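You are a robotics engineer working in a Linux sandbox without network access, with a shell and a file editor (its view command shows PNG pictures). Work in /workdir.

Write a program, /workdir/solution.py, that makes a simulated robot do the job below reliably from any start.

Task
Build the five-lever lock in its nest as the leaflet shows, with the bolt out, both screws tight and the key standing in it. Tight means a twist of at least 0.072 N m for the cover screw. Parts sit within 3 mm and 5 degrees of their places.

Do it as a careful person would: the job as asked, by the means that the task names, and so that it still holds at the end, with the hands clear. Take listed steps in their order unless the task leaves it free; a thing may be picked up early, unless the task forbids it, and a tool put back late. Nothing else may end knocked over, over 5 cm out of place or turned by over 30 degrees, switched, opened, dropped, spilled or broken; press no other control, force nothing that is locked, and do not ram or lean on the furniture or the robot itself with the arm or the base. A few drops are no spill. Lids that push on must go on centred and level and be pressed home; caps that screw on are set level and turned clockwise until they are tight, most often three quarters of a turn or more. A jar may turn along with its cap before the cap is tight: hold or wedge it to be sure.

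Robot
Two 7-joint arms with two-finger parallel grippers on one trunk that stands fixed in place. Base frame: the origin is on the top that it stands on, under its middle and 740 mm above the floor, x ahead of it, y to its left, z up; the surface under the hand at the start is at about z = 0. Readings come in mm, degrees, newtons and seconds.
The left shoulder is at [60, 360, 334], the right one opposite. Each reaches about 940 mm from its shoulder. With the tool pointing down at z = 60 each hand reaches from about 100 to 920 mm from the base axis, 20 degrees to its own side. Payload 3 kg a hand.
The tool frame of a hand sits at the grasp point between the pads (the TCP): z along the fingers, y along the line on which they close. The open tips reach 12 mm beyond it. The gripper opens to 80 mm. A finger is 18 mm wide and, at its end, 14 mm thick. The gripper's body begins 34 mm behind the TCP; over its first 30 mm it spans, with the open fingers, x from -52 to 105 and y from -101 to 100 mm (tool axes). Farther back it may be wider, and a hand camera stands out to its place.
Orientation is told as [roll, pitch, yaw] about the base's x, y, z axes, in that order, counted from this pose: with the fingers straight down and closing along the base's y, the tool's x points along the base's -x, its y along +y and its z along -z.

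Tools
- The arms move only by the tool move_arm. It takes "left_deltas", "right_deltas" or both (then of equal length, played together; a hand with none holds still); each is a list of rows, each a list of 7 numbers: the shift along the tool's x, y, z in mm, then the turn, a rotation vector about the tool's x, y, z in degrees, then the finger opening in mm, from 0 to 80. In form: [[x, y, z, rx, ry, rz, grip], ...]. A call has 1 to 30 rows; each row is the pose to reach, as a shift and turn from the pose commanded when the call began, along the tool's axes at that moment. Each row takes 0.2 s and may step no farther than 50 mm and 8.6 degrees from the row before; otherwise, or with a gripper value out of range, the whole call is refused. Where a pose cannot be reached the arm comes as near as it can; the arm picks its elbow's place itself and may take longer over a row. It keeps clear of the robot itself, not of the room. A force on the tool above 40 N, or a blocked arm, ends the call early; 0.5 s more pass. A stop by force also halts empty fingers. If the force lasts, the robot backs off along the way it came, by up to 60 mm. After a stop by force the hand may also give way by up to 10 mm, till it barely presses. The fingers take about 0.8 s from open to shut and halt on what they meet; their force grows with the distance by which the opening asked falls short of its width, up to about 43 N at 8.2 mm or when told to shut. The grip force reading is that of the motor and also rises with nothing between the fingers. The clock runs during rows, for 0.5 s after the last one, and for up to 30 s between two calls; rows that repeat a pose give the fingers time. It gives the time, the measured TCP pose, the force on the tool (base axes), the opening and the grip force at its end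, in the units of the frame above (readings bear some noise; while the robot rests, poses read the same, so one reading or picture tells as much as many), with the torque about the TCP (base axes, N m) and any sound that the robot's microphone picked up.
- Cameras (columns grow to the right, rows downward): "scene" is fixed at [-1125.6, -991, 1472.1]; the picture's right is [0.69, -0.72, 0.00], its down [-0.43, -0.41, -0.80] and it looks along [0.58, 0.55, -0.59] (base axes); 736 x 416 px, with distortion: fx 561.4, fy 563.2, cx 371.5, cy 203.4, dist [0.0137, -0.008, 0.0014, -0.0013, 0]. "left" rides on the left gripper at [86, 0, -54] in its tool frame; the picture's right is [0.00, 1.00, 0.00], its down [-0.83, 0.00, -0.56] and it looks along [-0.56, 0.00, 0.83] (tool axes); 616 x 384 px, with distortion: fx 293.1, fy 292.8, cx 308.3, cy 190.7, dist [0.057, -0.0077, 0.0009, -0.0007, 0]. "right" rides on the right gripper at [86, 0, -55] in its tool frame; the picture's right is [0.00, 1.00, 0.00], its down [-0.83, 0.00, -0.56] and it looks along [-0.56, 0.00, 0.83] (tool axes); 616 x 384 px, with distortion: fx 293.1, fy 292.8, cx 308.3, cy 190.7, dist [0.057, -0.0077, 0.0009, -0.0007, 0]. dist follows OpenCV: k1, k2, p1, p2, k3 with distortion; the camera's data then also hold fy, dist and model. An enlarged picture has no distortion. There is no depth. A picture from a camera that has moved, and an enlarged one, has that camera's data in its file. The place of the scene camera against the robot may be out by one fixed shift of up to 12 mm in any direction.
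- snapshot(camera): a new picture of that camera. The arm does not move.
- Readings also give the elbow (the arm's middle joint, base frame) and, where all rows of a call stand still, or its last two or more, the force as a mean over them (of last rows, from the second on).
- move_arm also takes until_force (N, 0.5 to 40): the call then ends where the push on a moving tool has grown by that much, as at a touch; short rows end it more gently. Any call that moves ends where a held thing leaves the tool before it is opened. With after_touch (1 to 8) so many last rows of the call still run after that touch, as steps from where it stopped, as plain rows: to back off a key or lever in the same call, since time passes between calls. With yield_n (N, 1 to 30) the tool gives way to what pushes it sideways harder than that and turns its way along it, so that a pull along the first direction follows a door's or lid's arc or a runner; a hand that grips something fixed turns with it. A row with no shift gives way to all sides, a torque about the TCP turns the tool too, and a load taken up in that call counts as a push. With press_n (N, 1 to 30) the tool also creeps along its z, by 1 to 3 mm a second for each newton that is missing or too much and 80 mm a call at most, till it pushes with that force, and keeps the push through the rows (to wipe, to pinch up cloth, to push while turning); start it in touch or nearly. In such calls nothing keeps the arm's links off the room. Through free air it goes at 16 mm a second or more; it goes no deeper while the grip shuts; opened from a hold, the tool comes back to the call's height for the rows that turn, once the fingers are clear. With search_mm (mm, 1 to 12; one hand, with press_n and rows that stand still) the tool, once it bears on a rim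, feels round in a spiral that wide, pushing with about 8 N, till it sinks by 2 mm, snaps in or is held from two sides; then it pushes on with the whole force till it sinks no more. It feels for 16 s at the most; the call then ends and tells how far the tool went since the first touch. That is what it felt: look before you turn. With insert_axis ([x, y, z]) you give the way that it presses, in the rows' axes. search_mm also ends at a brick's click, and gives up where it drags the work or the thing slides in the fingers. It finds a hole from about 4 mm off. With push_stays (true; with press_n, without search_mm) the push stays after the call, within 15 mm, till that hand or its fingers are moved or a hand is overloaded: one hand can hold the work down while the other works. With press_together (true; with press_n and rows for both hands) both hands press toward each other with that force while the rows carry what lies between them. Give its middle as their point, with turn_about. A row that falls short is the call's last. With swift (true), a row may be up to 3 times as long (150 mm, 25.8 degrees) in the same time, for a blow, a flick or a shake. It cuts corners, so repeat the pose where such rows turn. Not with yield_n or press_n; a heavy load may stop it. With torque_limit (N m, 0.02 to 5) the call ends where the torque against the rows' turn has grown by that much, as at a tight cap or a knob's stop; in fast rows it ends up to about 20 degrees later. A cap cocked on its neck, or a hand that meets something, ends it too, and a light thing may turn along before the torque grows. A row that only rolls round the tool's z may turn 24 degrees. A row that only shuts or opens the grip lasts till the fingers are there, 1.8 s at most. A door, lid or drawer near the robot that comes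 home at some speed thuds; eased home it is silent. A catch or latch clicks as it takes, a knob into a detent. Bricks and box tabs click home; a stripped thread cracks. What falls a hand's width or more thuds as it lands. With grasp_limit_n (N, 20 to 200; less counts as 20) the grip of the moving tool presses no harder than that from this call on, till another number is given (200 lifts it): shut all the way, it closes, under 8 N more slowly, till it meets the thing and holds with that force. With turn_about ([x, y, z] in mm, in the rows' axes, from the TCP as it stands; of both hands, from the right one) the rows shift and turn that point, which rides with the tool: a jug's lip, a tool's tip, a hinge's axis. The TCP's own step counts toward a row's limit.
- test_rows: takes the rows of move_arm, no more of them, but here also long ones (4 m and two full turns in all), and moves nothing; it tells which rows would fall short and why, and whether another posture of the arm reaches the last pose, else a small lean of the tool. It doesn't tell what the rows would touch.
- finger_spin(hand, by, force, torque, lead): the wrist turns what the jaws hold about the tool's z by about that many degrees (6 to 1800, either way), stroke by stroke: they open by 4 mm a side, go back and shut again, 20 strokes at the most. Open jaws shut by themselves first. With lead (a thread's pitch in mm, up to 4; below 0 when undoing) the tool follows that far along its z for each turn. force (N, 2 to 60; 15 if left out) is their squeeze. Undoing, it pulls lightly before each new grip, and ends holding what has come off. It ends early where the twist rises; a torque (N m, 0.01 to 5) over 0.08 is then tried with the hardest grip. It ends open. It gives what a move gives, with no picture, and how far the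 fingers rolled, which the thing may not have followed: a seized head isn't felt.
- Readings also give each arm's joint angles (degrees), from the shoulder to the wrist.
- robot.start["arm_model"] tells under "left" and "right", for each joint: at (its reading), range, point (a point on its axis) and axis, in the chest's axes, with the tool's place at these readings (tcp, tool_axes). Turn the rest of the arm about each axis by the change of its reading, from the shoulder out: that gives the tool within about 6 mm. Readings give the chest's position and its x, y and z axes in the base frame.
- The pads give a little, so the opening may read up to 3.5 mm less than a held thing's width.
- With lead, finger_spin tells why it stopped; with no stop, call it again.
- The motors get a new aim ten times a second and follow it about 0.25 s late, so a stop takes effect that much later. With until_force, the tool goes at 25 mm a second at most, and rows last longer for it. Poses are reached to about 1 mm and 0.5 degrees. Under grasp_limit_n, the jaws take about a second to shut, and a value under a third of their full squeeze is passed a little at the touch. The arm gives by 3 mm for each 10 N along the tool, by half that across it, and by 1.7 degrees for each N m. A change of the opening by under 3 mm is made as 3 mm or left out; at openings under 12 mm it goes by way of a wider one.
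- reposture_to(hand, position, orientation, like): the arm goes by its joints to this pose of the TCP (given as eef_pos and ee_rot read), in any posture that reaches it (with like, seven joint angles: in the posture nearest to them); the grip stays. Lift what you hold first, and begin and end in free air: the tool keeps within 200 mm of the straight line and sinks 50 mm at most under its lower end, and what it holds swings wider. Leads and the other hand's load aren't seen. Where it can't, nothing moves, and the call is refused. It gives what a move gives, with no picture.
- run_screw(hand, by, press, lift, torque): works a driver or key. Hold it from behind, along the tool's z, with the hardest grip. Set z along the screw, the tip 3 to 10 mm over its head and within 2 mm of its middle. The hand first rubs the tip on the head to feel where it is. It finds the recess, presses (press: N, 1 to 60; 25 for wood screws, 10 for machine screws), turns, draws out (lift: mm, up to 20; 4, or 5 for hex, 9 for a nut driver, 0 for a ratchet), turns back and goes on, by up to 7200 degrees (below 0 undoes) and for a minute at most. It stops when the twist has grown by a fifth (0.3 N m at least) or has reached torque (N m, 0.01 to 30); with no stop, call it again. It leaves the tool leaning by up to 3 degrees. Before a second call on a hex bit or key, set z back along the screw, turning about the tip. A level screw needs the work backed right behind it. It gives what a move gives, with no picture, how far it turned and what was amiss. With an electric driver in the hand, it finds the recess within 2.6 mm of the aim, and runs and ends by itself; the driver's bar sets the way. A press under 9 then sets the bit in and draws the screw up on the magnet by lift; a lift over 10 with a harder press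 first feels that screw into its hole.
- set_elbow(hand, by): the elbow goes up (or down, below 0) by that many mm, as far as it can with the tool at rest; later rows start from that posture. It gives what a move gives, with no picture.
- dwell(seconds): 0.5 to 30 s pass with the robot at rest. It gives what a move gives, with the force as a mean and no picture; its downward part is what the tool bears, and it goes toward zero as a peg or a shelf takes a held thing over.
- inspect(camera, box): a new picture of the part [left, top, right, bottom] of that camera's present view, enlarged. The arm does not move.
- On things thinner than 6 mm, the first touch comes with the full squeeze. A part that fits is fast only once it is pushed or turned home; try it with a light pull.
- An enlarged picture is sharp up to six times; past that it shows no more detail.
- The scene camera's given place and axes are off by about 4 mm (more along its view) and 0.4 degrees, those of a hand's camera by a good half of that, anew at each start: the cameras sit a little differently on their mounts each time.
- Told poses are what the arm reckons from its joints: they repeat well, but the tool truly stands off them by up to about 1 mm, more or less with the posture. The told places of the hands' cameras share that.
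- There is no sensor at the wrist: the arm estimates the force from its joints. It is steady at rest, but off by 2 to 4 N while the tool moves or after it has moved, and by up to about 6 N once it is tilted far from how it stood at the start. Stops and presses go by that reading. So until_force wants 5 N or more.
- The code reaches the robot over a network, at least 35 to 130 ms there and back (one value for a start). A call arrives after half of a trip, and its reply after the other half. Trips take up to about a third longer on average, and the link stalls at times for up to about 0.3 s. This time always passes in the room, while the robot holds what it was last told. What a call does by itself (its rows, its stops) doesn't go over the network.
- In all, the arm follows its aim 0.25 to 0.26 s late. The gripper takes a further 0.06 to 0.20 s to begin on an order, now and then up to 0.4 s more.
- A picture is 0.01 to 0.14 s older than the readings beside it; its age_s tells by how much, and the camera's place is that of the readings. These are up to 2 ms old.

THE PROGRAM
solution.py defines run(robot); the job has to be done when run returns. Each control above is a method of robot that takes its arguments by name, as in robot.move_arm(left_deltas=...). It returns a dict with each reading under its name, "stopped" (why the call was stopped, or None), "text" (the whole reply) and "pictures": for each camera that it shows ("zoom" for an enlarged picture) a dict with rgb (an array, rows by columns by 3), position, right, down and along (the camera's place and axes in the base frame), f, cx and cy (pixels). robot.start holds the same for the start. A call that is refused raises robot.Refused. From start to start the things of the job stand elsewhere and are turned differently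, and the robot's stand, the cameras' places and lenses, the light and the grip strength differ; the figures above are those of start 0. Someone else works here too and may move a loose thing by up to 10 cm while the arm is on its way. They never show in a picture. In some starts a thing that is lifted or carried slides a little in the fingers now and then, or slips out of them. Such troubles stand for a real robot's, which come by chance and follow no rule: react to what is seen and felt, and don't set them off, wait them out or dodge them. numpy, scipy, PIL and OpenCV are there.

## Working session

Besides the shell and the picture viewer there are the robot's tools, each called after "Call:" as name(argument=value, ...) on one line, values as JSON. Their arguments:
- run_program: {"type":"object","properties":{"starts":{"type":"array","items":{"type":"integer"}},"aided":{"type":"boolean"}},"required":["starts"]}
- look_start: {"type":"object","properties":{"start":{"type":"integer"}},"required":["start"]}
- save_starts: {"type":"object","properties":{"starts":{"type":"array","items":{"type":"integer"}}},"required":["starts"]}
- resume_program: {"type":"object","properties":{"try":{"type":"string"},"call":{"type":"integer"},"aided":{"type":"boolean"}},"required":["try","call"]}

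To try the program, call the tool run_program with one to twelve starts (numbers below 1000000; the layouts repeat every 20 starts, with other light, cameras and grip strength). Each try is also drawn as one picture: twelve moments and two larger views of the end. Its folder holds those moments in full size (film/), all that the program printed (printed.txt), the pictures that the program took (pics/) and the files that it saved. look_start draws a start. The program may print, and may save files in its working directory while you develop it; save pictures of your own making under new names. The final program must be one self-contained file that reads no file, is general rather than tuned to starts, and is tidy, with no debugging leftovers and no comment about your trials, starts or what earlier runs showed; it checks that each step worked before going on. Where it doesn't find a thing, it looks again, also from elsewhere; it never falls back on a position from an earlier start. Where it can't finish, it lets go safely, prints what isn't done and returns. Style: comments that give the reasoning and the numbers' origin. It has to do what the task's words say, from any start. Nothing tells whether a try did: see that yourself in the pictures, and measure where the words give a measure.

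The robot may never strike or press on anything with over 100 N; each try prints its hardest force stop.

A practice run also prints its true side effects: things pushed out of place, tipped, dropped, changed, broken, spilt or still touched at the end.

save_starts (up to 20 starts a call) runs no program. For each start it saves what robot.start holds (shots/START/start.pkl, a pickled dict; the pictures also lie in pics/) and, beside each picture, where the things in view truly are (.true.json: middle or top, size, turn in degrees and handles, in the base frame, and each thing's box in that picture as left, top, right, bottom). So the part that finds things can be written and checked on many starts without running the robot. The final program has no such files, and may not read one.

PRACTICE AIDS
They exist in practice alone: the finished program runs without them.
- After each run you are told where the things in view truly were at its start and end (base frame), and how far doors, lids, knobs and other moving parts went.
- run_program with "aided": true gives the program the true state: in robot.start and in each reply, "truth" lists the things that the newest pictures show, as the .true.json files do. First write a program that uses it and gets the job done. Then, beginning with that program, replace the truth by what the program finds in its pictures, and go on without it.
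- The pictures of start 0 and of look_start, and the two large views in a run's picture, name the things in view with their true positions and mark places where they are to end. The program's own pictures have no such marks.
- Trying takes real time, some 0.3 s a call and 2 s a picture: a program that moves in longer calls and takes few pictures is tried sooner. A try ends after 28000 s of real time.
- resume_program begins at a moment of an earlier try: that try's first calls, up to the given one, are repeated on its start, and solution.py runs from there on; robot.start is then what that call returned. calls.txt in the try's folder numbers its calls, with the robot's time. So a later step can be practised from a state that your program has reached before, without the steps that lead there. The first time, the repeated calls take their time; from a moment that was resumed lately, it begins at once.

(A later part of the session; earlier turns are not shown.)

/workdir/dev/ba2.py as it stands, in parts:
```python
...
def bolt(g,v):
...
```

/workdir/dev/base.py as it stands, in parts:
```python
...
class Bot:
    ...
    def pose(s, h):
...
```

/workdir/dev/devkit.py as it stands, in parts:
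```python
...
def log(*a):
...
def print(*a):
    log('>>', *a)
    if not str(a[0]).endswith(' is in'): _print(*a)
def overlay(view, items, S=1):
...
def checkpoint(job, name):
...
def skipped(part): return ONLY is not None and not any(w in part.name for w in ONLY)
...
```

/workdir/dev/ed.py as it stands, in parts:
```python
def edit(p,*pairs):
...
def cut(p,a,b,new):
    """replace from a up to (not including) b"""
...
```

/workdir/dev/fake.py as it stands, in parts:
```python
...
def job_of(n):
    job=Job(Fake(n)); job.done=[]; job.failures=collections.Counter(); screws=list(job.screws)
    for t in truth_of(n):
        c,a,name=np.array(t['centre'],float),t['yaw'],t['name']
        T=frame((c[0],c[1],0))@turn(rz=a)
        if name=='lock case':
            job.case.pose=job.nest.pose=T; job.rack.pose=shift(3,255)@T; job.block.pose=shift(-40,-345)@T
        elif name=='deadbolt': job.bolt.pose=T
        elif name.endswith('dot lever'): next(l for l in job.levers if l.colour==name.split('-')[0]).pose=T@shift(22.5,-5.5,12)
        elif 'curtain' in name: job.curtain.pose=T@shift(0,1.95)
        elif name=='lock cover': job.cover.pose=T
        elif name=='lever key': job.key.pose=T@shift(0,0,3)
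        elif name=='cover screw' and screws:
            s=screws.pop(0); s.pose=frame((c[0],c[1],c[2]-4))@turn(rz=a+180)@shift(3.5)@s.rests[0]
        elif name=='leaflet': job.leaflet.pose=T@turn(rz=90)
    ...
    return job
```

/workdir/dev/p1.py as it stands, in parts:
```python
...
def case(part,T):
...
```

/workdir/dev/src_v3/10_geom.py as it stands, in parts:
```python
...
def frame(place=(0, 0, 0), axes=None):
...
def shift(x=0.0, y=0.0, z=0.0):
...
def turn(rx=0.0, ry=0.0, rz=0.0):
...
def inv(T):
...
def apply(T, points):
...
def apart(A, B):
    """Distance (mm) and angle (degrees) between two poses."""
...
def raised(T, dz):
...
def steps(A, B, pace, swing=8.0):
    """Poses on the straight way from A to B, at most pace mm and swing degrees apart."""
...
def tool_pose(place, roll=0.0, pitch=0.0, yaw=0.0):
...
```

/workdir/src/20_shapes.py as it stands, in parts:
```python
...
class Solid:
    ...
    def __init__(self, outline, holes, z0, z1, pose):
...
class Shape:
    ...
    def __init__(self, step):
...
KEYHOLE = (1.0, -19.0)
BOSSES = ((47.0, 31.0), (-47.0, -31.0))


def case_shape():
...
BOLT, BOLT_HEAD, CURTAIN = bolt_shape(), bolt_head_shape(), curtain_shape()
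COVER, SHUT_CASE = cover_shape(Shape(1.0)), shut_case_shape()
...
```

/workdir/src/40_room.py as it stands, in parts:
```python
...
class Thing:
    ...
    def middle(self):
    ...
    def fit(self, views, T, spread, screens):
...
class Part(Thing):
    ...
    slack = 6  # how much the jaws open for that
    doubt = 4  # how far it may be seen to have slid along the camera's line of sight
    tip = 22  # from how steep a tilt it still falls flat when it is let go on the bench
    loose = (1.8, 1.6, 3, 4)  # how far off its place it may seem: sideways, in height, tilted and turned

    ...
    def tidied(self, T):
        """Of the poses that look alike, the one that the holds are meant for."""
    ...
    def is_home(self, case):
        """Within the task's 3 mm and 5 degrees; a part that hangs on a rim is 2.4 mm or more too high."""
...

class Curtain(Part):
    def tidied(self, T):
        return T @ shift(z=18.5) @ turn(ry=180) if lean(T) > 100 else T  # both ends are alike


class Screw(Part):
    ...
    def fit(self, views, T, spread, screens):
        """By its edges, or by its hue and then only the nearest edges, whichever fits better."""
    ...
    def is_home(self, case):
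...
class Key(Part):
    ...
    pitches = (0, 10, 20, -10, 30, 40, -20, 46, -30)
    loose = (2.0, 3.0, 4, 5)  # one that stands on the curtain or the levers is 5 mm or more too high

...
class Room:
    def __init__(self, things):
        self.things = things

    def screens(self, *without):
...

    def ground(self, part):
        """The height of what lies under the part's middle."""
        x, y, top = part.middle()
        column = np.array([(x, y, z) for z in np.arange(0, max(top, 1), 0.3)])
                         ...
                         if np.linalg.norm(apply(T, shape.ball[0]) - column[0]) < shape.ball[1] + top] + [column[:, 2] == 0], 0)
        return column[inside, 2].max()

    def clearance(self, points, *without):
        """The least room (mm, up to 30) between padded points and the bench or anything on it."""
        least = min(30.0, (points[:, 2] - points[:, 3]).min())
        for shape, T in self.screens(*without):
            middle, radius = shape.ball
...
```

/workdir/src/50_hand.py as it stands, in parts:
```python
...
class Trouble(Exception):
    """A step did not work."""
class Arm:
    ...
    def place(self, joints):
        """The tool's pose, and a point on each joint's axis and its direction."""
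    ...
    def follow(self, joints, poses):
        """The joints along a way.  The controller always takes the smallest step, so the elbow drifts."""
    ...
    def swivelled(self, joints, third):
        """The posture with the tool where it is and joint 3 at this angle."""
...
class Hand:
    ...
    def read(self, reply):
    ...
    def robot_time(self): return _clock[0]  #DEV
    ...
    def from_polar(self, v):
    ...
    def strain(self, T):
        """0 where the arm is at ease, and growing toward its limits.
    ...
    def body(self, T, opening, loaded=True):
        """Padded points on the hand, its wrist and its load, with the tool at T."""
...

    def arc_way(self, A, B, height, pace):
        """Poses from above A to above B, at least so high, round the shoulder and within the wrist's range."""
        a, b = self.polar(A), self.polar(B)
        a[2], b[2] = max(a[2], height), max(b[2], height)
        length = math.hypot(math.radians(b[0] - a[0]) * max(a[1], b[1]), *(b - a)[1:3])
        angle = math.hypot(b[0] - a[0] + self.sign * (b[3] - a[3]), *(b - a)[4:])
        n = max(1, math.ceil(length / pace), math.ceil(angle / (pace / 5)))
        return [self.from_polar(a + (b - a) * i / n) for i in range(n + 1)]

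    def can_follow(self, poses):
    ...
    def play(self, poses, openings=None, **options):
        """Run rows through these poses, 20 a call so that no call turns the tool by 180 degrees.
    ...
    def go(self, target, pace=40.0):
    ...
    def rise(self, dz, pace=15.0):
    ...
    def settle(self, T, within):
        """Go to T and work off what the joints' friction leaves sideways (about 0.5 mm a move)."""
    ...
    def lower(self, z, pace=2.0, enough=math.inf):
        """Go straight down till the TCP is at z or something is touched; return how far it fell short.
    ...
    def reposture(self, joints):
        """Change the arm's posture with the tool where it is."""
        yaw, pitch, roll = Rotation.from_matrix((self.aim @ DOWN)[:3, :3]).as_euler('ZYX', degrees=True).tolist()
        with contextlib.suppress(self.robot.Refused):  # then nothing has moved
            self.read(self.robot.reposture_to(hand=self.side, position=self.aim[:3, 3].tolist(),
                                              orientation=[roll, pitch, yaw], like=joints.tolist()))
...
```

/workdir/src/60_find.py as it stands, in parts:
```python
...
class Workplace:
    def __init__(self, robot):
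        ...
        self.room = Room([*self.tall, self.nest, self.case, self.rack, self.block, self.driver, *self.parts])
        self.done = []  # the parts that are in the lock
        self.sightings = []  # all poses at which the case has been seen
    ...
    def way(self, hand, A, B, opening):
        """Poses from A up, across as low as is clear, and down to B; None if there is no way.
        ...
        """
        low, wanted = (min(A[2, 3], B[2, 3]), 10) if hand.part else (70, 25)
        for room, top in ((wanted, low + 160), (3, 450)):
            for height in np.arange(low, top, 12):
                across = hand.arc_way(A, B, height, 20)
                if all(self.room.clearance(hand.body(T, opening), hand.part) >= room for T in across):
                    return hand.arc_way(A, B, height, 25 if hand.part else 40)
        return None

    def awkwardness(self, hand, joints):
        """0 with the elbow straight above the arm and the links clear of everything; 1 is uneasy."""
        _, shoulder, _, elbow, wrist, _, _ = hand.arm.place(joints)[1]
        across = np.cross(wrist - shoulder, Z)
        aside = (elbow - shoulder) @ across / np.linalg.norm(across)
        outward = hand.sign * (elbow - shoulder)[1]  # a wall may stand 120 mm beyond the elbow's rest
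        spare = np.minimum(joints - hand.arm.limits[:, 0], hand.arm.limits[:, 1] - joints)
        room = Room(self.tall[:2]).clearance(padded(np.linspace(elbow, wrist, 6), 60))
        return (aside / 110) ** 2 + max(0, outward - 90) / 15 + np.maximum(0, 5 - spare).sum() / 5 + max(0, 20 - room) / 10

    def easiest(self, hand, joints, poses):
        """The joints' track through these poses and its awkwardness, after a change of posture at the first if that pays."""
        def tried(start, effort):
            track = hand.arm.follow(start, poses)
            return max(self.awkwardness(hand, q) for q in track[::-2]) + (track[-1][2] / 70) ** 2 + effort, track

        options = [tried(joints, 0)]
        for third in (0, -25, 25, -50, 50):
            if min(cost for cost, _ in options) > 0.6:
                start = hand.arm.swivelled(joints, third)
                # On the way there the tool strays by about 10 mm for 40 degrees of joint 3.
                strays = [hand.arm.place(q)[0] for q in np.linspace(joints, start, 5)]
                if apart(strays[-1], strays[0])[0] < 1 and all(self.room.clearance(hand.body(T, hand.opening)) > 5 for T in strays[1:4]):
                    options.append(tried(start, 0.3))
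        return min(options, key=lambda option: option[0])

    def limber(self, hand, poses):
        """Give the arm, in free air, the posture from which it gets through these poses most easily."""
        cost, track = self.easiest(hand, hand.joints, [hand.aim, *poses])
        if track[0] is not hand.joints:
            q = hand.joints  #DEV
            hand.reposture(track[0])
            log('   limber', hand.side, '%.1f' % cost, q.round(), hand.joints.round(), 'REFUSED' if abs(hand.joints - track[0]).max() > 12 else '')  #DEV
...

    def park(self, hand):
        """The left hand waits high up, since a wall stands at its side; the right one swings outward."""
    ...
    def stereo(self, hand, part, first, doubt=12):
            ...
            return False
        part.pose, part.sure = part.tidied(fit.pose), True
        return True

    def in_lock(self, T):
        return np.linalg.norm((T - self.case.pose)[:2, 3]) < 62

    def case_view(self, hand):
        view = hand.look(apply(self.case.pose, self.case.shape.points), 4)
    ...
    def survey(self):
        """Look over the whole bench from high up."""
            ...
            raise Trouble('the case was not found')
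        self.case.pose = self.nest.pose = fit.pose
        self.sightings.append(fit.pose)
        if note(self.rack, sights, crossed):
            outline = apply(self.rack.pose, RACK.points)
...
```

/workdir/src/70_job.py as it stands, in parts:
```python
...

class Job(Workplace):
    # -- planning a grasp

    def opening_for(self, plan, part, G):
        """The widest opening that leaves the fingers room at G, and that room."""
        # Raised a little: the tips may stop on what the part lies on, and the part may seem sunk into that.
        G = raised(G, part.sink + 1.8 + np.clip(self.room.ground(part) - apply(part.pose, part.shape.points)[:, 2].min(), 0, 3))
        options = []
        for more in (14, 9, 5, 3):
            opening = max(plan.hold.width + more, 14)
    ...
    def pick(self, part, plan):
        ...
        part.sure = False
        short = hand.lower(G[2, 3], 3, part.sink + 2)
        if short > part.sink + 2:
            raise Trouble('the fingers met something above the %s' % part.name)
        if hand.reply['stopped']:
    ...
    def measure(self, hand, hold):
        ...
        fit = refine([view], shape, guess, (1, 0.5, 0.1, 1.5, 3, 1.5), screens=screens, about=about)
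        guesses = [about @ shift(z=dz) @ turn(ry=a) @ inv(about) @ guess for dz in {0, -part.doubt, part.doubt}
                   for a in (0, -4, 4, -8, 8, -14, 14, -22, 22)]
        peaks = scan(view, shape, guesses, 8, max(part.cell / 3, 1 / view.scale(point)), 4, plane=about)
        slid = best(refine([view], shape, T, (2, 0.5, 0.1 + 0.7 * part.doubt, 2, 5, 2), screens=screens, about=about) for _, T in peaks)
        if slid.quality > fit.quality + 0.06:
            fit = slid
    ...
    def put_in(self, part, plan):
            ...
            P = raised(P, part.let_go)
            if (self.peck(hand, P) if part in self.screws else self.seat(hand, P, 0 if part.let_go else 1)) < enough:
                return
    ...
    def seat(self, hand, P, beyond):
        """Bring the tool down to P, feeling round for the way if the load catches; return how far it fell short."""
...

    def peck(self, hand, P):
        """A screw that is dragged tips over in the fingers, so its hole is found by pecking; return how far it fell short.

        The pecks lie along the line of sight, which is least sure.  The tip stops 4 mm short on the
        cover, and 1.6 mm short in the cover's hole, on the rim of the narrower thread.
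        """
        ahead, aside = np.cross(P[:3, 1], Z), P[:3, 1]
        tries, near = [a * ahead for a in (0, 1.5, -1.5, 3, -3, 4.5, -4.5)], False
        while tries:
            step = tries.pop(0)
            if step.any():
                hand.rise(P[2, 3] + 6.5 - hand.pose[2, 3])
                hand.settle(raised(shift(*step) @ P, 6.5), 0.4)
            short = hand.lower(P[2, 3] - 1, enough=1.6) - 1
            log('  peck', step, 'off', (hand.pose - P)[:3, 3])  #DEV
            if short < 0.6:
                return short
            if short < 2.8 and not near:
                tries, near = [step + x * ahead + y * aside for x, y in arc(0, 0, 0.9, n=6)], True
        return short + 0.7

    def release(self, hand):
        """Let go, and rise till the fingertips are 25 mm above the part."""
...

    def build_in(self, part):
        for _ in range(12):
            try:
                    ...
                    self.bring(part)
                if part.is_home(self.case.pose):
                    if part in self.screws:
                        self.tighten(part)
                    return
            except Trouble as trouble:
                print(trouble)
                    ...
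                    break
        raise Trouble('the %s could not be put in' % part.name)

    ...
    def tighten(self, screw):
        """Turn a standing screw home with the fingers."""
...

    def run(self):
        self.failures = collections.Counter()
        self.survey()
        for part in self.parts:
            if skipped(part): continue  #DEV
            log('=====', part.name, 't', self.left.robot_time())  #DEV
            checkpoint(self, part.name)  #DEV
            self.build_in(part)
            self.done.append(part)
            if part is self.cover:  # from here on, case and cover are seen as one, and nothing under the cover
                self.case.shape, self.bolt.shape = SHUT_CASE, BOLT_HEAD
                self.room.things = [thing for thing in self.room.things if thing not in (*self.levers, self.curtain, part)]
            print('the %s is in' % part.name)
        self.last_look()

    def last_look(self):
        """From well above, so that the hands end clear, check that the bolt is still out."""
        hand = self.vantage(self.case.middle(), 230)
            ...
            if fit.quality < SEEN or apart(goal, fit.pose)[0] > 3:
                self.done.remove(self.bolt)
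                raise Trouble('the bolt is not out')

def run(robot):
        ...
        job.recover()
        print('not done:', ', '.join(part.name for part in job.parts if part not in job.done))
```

```bash
cd /workdir && cp -r src dev/src_v4 && cat > /tmp/e.py <<'E'
exec(open('dev/ed.py').read())
edit('40_room.py',
('''    def __init__(self, things):
        self.things = things
''','''    def __init__(self, things, corner=None):
        self.things, self.corner = things, corner  # the corner's x and y point into the two walls
'''),
('''    def ground(self, part):
        """The height of what lies under the part's middle."""
''','''    def gap_under(self, part):
        """How far the part seems to float over what lies under its middle."""
'''),
('''        return column[inside, 2].max()

    def clearance(self, points, *without):
        """The least room (mm, up to 30) between padded points and the bench or anything on it."""
        least = min(30.0, (points[:, 2] - points[:, 3]).min())
''','''        return apply(part.pose, part.shape.points)[:, 2].min() - column[inside, 2].max()

    def to_walls(self, points):
        return math.inf if self.corner is None else -(apply(inv(self.corner), points[:, :3])[:, :2] + points[:, 3:]).max()

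    def clearance(self, points, *without):
        """The least room (mm, up to 30) between padded points and the walls, the bench or anything on it."""
        least = min(30.0, (points[:, 2] - points[:, 3]).min(), self.to_walls(points))
'''),
('''    doubt = 4  # how far it may be seen to have slid along the camera's line of sight
''','''    doubt = 4  # how far it may be seen to have slid along the camera's line of sight
    rolls = ()  # where it is round, it can roll between the pads about these axes of its own
'''),
('''class Curtain(Part):
''','''class Curtain(Part):
    rolls = (Z,)

'''),
('''    loose = (2.0, 3.0, 4, 5)  # one that stands''','''    rolls = (X,)
    loose = (2.0, 3.0, 4, 5)  # one that stands'''),
)
edit('20_shapes.py',
('''BOSSES = ((47.0, 31.0), (-47.0, -31.0))
''','''BOSSES = ((47.0, 31.0), (-47.0, -31.0))
ROOM_CORNER = shift(-600, 450) @ turn(rz=90)  # the nest is screwed to a bench that stands in a corner
'''))
edit('50_hand.py',
('''    def arc_way(self, A, B, height, pace):
        """Poses from above A to above B, at least so high, round the shoulder and within the wrist's range."""
''','''    def links(self, joints):
        """Padded points along the forearm; the elbow's housing stands out by 110 mm."""
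        _, _, bend, elbow, wrist, _, _ = self.arm.place(joints)[1]
        return np.c_[[bend, *np.linspace(elbow, wrist, 6)], [110, *np.linspace(110, 60, 6)]]

    def arc_way(self, A, B, height, pace, sag=0):
        """Poses from above A to above B, at least so high, round the shoulder and within the wrist's range.

        Halfway they are drawn in toward the shoulder by sag.
        """
'''),
('''        length = math.hypot(math.radians(b[0] - a[0]) * max(a[1], b[1]), *(b - a)[1:3])
''','''        length = math.hypot(math.radians(b[0] - a[0]) * max(a[1], b[1]), *(b - a)[1:3], 3 * sag)
'''),
('''        return [self.from_polar(a + (b - a) * i / n) for i in range(n + 1)]
''','''        return [self.from_polar(a + (b - a) * t - np.eye(6)[1] * sag * math.sin(math.pi * t)) for t in np.linspace(0, 1, n + 1)]
'''),
('''        """Change the arm's posture with the tool where it is."""
''','''        """Change the arm's posture with the tool where it is.  Near the other arm that is refused, and nothing moves."""
'''),
('''        with contextlib.suppress(self.robot.Refused):  # then nothing has moved
''','''        with contextlib.suppress(self.robot.Refused):
'''),
)
cut('60_find.py','''        low, wanted = (min(A[2, 3]''','''    def park(self, hand):''','''        low, wanted = (min(A[2, 3], B[2, 3]), 10) if hand.part else (70, 25)
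        sag = max(range(0, 201, 25), key=lambda sag: min(40, *(
            self.room.to_walls(hand.body(T, opening)) for T in hand.arc_way(A, B, low, 60, sag))))
        for room, top in ((wanted, low + 160), (3, 450)):
            for height in np.arange(low, top, 12):
                across = hand.arc_way(A, B, height, 20, sag)
                if all(self.room.clearance(hand.body(T, opening), hand.part) >= room for T in across):
                    return hand.arc_way(A, B, height, 25 if hand.part else 40, sag)
        return None

    def elbow_room(self, hand, joints):
        return Room((self.leaflet, self.carton), self.room.corner).clearance(hand.links(joints))

    def awkwardness(self, hand, joints):
        """0 with the elbow straight above the arm and the links clear of everything; 1 is uneasy."""
        _, shoulder, _, elbow, wrist, _, _ = hand.arm.place(joints)[1]
        across = np.cross(wrist - shoulder, Z)
        aside = (elbow - shoulder) @ across / np.linalg.norm(across)
        spare = np.minimum(joints - hand.arm.limits[:, 0], hand.arm.limits[:, 1] - joints)
        return (aside / 110) ** 2 + np.maximum(0, 5 - spare).sum() / 5 + max(0, 20 - self.elbow_room(hand, joints)) / 10

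    def easiest(self, hand, joints, poses):
        """The joints' track through these poses and its awkwardness, after a change of posture at the first if that pays."""
        def tried(start, effort):
            track = hand.arm.follow(start, poses)
            return max(self.awkwardness(hand, q) for q in track[::-2]) + (track[-1][2] / 70) ** 2 + effort, track

        options = [tried(joints, 0)]
        for third in (0, -25, 25, -50, 50):
            if min(cost for cost, _ in options) > (1.2 if hand.part else 0.6):
                start = hand.arm.swivelled(joints, third)
                # On the way there the tool strays by about 10 mm for 40 degrees of joint 3.
                strays = [hand.arm.place(q)[0] for q in np.linspace(joints, start, 5)]
                room = min(self.room.clearance(hand.body(T, hand.opening), hand.part) for T in strays[1:4])
                if apart(strays[-1], strays[0])[0] < 1 and room > 5:
                    options.append(tried(start, 0.3))
        return min(options, key=lambda option: option[0])

    def limber(self, hand, poses):
        """Give the arm, in free air, the posture from which it gets through these poses most easily.

        Returns whether it is at ease then.
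        """
        cost, track = self.easiest(hand, hand.joints, [hand.aim, *poses])
        if track[0] is not hand.joints:
            q = hand.joints  #DEV
            hand.reposture(track[0])
            log('   limber', hand.side, '%.1f' % cost, q.round(), hand.joints.round(), 'REFUSED' if abs(hand.joints - track[0]).max() > 12 else '')  #DEV
        elif cost > 1.5: log('   awkward', hand.side, '%.1f' % cost, hand.joints.round())  #DEV
        return cost < 1.5 and abs(hand.joints - track[0]).max() < 12

    def travel(self, hand, target, opening=None):
        """Bring the tool to the target by a clear way, mending the arm's posture as it drifts."""
        opening = hand.opening if opening is None else opening
        across = self.way(hand, hand.aim, target, max(opening, hand.opening))
        if across is None:
            raise Trouble('there is no clear way for the %s hand' % hand.side)
        pace = 25 if hand.part else 45
        up = steps(hand.aim, across[0], pace) + [across[0]]  # a repeated row keeps the arm from cutting the corner
        poses = up + [T for A, B in zip(across, across[1:]) for T in steps(A, B, 48, 8.4)]
        poses += [across[-1]] + steps(across[-1], target, pace)
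        openings = [hand.opening] * len(up) + [opening] * (len(poses) - len(up))
        while poses:
            n = 20 if self.limber(hand, poses) else 4
            track = hand.arm.follow(hand.joints, [hand.aim, *poses[:n]])
            room = [self.elbow_room(hand, joints) for joints in track]
            if min(room) < min(0, room[0] - 2):  # nothing would stop a forearm that hits a wall
                raise Trouble('there is no room for the %s elbow' % hand.side)
            if not hand.play(poses[:n], openings[:n]):
                raise Trouble('the %s arm was stopped on its way' % hand.side)
            if abs(track[-1] - hand.joints).max() > 12: log('   foretold', track[-1].round(), hand.joints.round())  #DEV
            poses, openings = poses[n:], openings[n:]

''')
edit('60_find.py',
('''        part.pose, part.sure = part.tidied(fit.pose), True
        return True

    def in_lock''','''        part.pose, part.sure = part.tidied(fit.pose), True
        gap, ray = self.room.gap_under(part), part.middle() - view.eye[:3, 3]
        if fit is flat and abs(gap) < 2.5:  # two views tell the height to 0.9 mm, what it lies on to 0.6 mm
            part.pose = shift(*(-0.65 * gap * ray / ray[2])) @ part.pose
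        return True

    def in_lock'''),
('''        self.case.pose = self.nest.pose = fit.pose
''','''        self.case.pose = self.nest.pose = fit.pose
        self.room.corner = fit.pose @ ROOM_CORNER
'''))
edit('70_job.py',
('''np.clip(self.room.ground(part) - apply(part.pose, part.shape.points)[:, 2].min(), 0, 3))''','''np.clip(-self.room.gap_under(part), 0, 3))'''),
('''        short = hand.lower(G[2, 3], 3, part.sink + 2)
        if short > part.sink + 2:
''','''        enough = max(part.sink + 2, hold.below - 2.5)  # the tips may stop on what it lies on, or hold it less deep
        short = hand.lower(G[2, 3], 3, enough)
        if short > enough:
'''),
('''        guesses = [about @ shift(z=dz) @ turn(ry=a) @ inv(about) @ guess for dz in {0, -part.doubt, part.doubt}
                   for a in (0, -4, 4, -8, 8, -14, 14, -22, 22)]
''','''        guesses = [about @ shift(z=dz) @ turn(ry=a) @ inv(about) @ guess for dz in {0, -part.doubt, part.doubt}
                   for a in (0, -4, 4, -8, 8, -14, 14, -22, 22)]
        guesses += [guess @ frame(hold.point) @ turn(*(a * axis)) @ inv(frame(hold.point))
                    for axis in part.rolls for a in range(-30, 31, 3)]
'''),
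('''(self.peck(hand, P) if part in self.screws else self.seat(hand, P, 0 if part.let_go else 1)) < enough:''',
 '''self.peck(hand, P) if part in self.screws else self.seat(hand, P, 0 if part.let_go else 1) < enough:'''),
('''                if part.is_home(self.case.pose):
                    if part in self.screws:
                        self.tighten(part)
                    return
''','''                if part.is_home(self.case.pose):
                    if tight:
                        self.tighten(part)
                    return
'''),
('''    def build_in(self, part):
''','''    def build_in(self, part, tight=False):
'''),
('''            self.build_in(part)
            self.done.append(part)
''','''            self.build_in(part)
            self.done.append(part)
            if part is self.screws[1]:  # only now, so that the cover could still give way to the second screw
                for screw in self.screws:
                    self.build_in(screw, tight=True)
'''),
)
cut('70_job.py','''    def peck(self, hand, P):''','''    def release(self, hand):''','''    def peck(self, hand, P):
        """A screw that is dragged tips over in the fingers, so its hole is found by pecking; return whether it is in.

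        The hole catches the tip from 1 mm off.  Most pecks lie along the line of sight, which is least
        sure.  On the cover the tip stops 3 to 4.5 mm short; in the hole it goes on till a fingertip
        meets the cover, and the screw drops the rest of the way once it is let go.
        """
        ahead, aside, highest = np.cross(P[:3, 1], Z), P[:3, 1], 0
        for a, b in ((0, 0), (1.5, 0), (-1.5, 0), (3, 0), (-3, 0), (0.7, 1.2), (0.7, -1.2), (-0.7, 1.2), (-0.7, -1.2), (4.5, 0), (-4.5, 0)):
            if highest:
                hand.rise(P[2, 3] + 6.5 - hand.pose[2, 3])
                hand.settle(raised(shift(*(a * ahead + b * aside)) @ P, 6.5), 0.4)
            short = hand.lower(P[2, 3] - 1, enough=2) - 1
            log('  peck', (a, b), 'off', (hand.pose - P)[:3, 3])  #DEV
            if short < np.clip(highest - 1.2, 2.3, 3):
                return True
            highest = max(highest, short)
        return False

''')
E
python /tmp/e.py && grep -n "ground(" src/*.py; dev/mk.sh; cat dev/p3.py
```

```text
exec(open('dev/fake.py').read())
def first(job,part,goals,n=1):
    t=time.time(); out=[]
    for plan,G,P in itertools.islice(job.plans(part,goals),n):
        out.append('%s %s hold %s pitch %d yaw %d->%d lean %d cost %.1f room %.1f'%(part.name,plan.hand.side,plan.hold.point,plan.pitch,heading(G@DOWN),heading(P@DOWN),lean(P@DOWN),plan.cost,job.opening_for(plan,part,G)[1]))
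    return '\n   '.join(out or ['NONE'])+' (%.1fs)'%(time.time()-t)
if __name__=='__main__':
    job=job_of(10); print(first(job,job.bolt,job.bolt.goals(job.case.pose),6))
    job=job_of(9); s=job.screws[0]; job.curtain.pose=None; s.pose=s.tidied(from_six([383.3,66.7,4.5,73,50,-91.7]))
    print(first(job,s,s.goals(job.case.pose))); t=time.time(); g=job.spare_goals(s,s.flats,s.goals(job.case.pose)); print(time.time()-t); print(first(job,s,g,3))
    job=job_of(6); s=job.screws[0]; 
    for z in (5,7.4):
        s.pose=s.tidied(from_six([321.7,-110.2,z,25.8,73.9,-32.4])); print(job.room.ground(s))
        g=job.spare_goals(s,s.flats,s.goals(job.case.pose)); print(first(job,s,g,2))
```

```bash
cd /workdir && cat > /tmp/e.py <<'E'
exec(open('dev/ed.py').read())
edit('60_find.py',
('''        sag = max(range(0, 201, 25), key=lambda sag: min(40, *(
            self.room.to_walls(hand.body(T, opening)) for T in hand.arc_way(A, B, low, 60, sag))))
''','''
        def wall_room(sag):
            return min(35, *(self.room.to_walls(hand.body(T, opening)) for T in hand.arc_way(A, B, low, 60, sag))) - sag / 3

        sag = max(range(0, 201, 25), key=wall_room)
'''),
('''self.elbow_room(hand, joints)) / 10''','''self.elbow_room(hand, joints)) / 7'''))
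edit('70_job.py',
('''np.clip(highest - 1.2, 2.3, 3)''','''np.clip(highest - 1, 2.6, 3.2)'''),
('''class Job(Workplace):
''','''class Job(Workplace):
    def __init__(self, robot):
        super().__init__(robot)
        self.failures = collections.Counter()
        # Both screws are started before either is tightened, so that the cover can still give way to the second.
        self.todo = [('put in', part) for part in self.parts]
        self.todo[-1:-1] = [('tighten', screw) for screw in self.screws]

'''),
('''    def build_in(self, part, tight=False):
''','''    def build_in(self, part, task):
'''),
('''                    if tight:
''','''                    if task == 'tighten':
'''),
('''        raise Trouble('the %s could not be put in' % part.name)''','''        raise Trouble('could not %s the %s' % (task, part.name))'''),
('''                self.done.remove(self.bolt)
''','''                self.todo.append(('throw out', self.bolt))
'''),
("""', '.join(part.name for part in job.parts if part not in job.done))""","""', '.join('%s the %s' % (task, part.name) for task, part in job.todo))"""),
)
cut('70_job.py','''    def run(self):
''','''    def last_look''','''    def run(self):
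        self.survey()
        while self.todo:
            task, part = self.todo[0]
            if skipped(part): self.todo.pop(0); continue  #DEV
            log('=====', task, part.name, 't', self.left.robot_time())  #DEV
            checkpoint(self, part.name)  #DEV
            self.build_in(part, task)
            self.done.add(part)
            if part is self.cover:  # from here on, case and cover are seen as one, and nothing under the cover
                self.case.shape, self.bolt.shape = SHUT_CASE, BOLT_HEAD
                self.room.things = [thing for thing in self.room.things if thing not in (*self.levers, self.curtain, part)]
            print('done: %s the %s' % (task, part.name))
            self.todo.pop(0)
        self.last_look()

''')
edit('60_find.py',('''        self.done = []  #''','''        self.done = set()  #'''))
E
python /tmp/e.py; sed -i "s/if not str(a\[0\]).endswith(' is in')/if not str(a[0]).startswith('done:')/" dev/devkit.py; sed -i 's/job.done=\[\]; job.failures=collections.Counter(); //; s/job.case.pose=job.nest.pose=T;/job.case.pose=job.nest.pose=T; job.room.corner=T@ROOM_CORNER;/' dev/fake.py; sed -i 's/job.room.ground(s)/job.room.gap_under(s)/' dev/p3.py
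cat > dev/p4.py <<'E'
exec(open('dev/fake.py').read())
for L in (0,4,17):
    job=job_of(L); print(L, job.room.corner[:3,3], job.room.corner[:2,0], job.room.corner[:2,1])
    h=job.right; A=tool_pose((340, -830, 430), yaw=-55); B=tool_pose((260,job.case.pose[1,3]+200,80),pitch=10,yaw=-178)
    t=time.time(); w=job.way(h,A,B,60); print(len(w), np.array([T[:3,3] for T in w[::4]]).round().tolist(), min(job.room.to_walls(h.body(T,60)) for T in w), max(h.strain(T) for T in w), time.time()-t)
    h=job.left
    for q in ([-102,43,132,156,-36,62,5],[-49,9,99,158,-23,24,-19],[2,-40,5,145,0,79,-34],[20,-47,-18,136,-13,90,8],[17,-47,-16,136,-12,90,6]): print(q, round(job.elbow_room(h,np.array(q,float))), round(job.awkwardness(h,np.array(q,float)),1))
E
python dev/p4.py; python dev/p3.py | cut -c1-150; dev/mk.sh
```

```text
0 [703. 698.   0.] [1. 0.] [0. 1.]
43 [[340.0, -830.0, 430.0], [420.0, -741.0, 411.0], [477.0, -642.0, 391.0], [516.0, -539.0, 372.0], [539.0, -434.0, 352.0], [548.0, -328.0, 333.0], [545.0, -217.0, 313.0], [526.0, -102.0, 294.0], [486.0, 18.0, 275.0], [419.0, 138.0, 255.0], [321.0, 249.0, 236.0]] 44.3486079962471 0.0 1.545029878616333
[-102, 43, 132, 156, -36, 62, 5] 17 3.1
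[-49, 9, 99, 158, -23, 24, -19] 30 0.2
[2, -40, 5, 145, 0, 79, -34] 30 0.1
[20, -47, -18, 136, -13, 90, 8] 30 1.2
[17, -47, -16, 136, -12, 90, 6] 30 1.0
4 [753. 648.   0.] [1. 0.] [0. 1.]
39 [[340.0, -830.0, 430.0], [439.0, -745.0, 400.0], [516.0, -641.0, 369.0], [569.0, -524.0, 339.0], [596.0, -398.0, 309.0], [598.0, -268.0, 278.0], [573.0, -137.0, 248.0], [520.0, -9.0, 218.0], [438.0, 108.0, 187.0], [326.0, 208.0, 157.0]] 43.98148405577115 0.0 0.7275693416595459
[-102, 43, 132, 156, -36, 62, 5] -33 10.2
[-49, 9, 99, 158, -23, 24, -19] 30 0.2
[2, -40, 5, 145, 0, 79, -34] 30 0.1
[20, -47, -18, 136, -13, 90, 8] 30 1.2
[17, -47, -16, 136, -12, 90, 6] 30 1.0
bolt right hold (-39.35, 0, 12) pitch 46 yaw 16->-180 lean 45 cost 5.7 room 6.3
   bolt left hold (-39.35, 0, 12) pitch 46 yaw 16->-180 lean 45 cost 5.8 room 6.3
   bolt left hold (-39.35, 0, 12) pitch 40 yaw 16->-180 lean 39 cost 6.1 room 2.1
   bolt left hold (4.2, 0, 10) pitch 0 yaw -163->0 lean 0 cost 6.8 room 3.0
   bolt left hold (4.2, 0, 10) pitch -10 yaw -163->0 lean 9 cost 7.4 room 5.7
   bolt right hold (-39.35, 0, 12) pitch 40 yaw 16->-180 lean 39 cost 7.5 room 2.1 (1.3s)
NONE (1.3s)
7.683335065841675
screw 1 right hold (0, 0, -3.7) pitch 50 yaw -21->-30 lean 50 cost 10.7 room 1.8
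   screw 1 left hold (0, 0, -3.7) pitch 50 yaw -21->-30 lean 50 cost 10.7 room 1.8
   screw 1 left hold (0, 0, -3.7) pitch 50 yaw -21->-60 lean 50 cost 10.8 room 1.8 (1.9s)
-1.8610882591040174
screw 1 right hold (0, 0, 1.5) pitch 50 yaw -38->-30 lean 49 cost 4.2 room 2.0
   screw 1 right hold (0, 0, 1.5) pitch 50 yaw -38->-59 lean 49 cost 4.3 room 2.0 (0.4s)
0.5389117408959829
screw 1 right hold (0, 0, 1.5) pitch 50 yaw -38->-30 lean 49 cost 3.7 room 2.5
   screw 1 right hold (0, 0, 1.5) pitch 50 yaw -38->-59 lean 49 cost 3.7 room 2.5 (0.4s)Traceback (most recent call last):
  File "/workdir/dev/p4.py", line 3, in <module>
    job=job_of(L); print(L, job.room.corner[:3,3], job.room.corner[:2,0], job.room.corner[:2,1])
                            ~~~~~~~~~~~~~~~^^^^^^
TypeError: 'NoneType' object is not subscriptable
```

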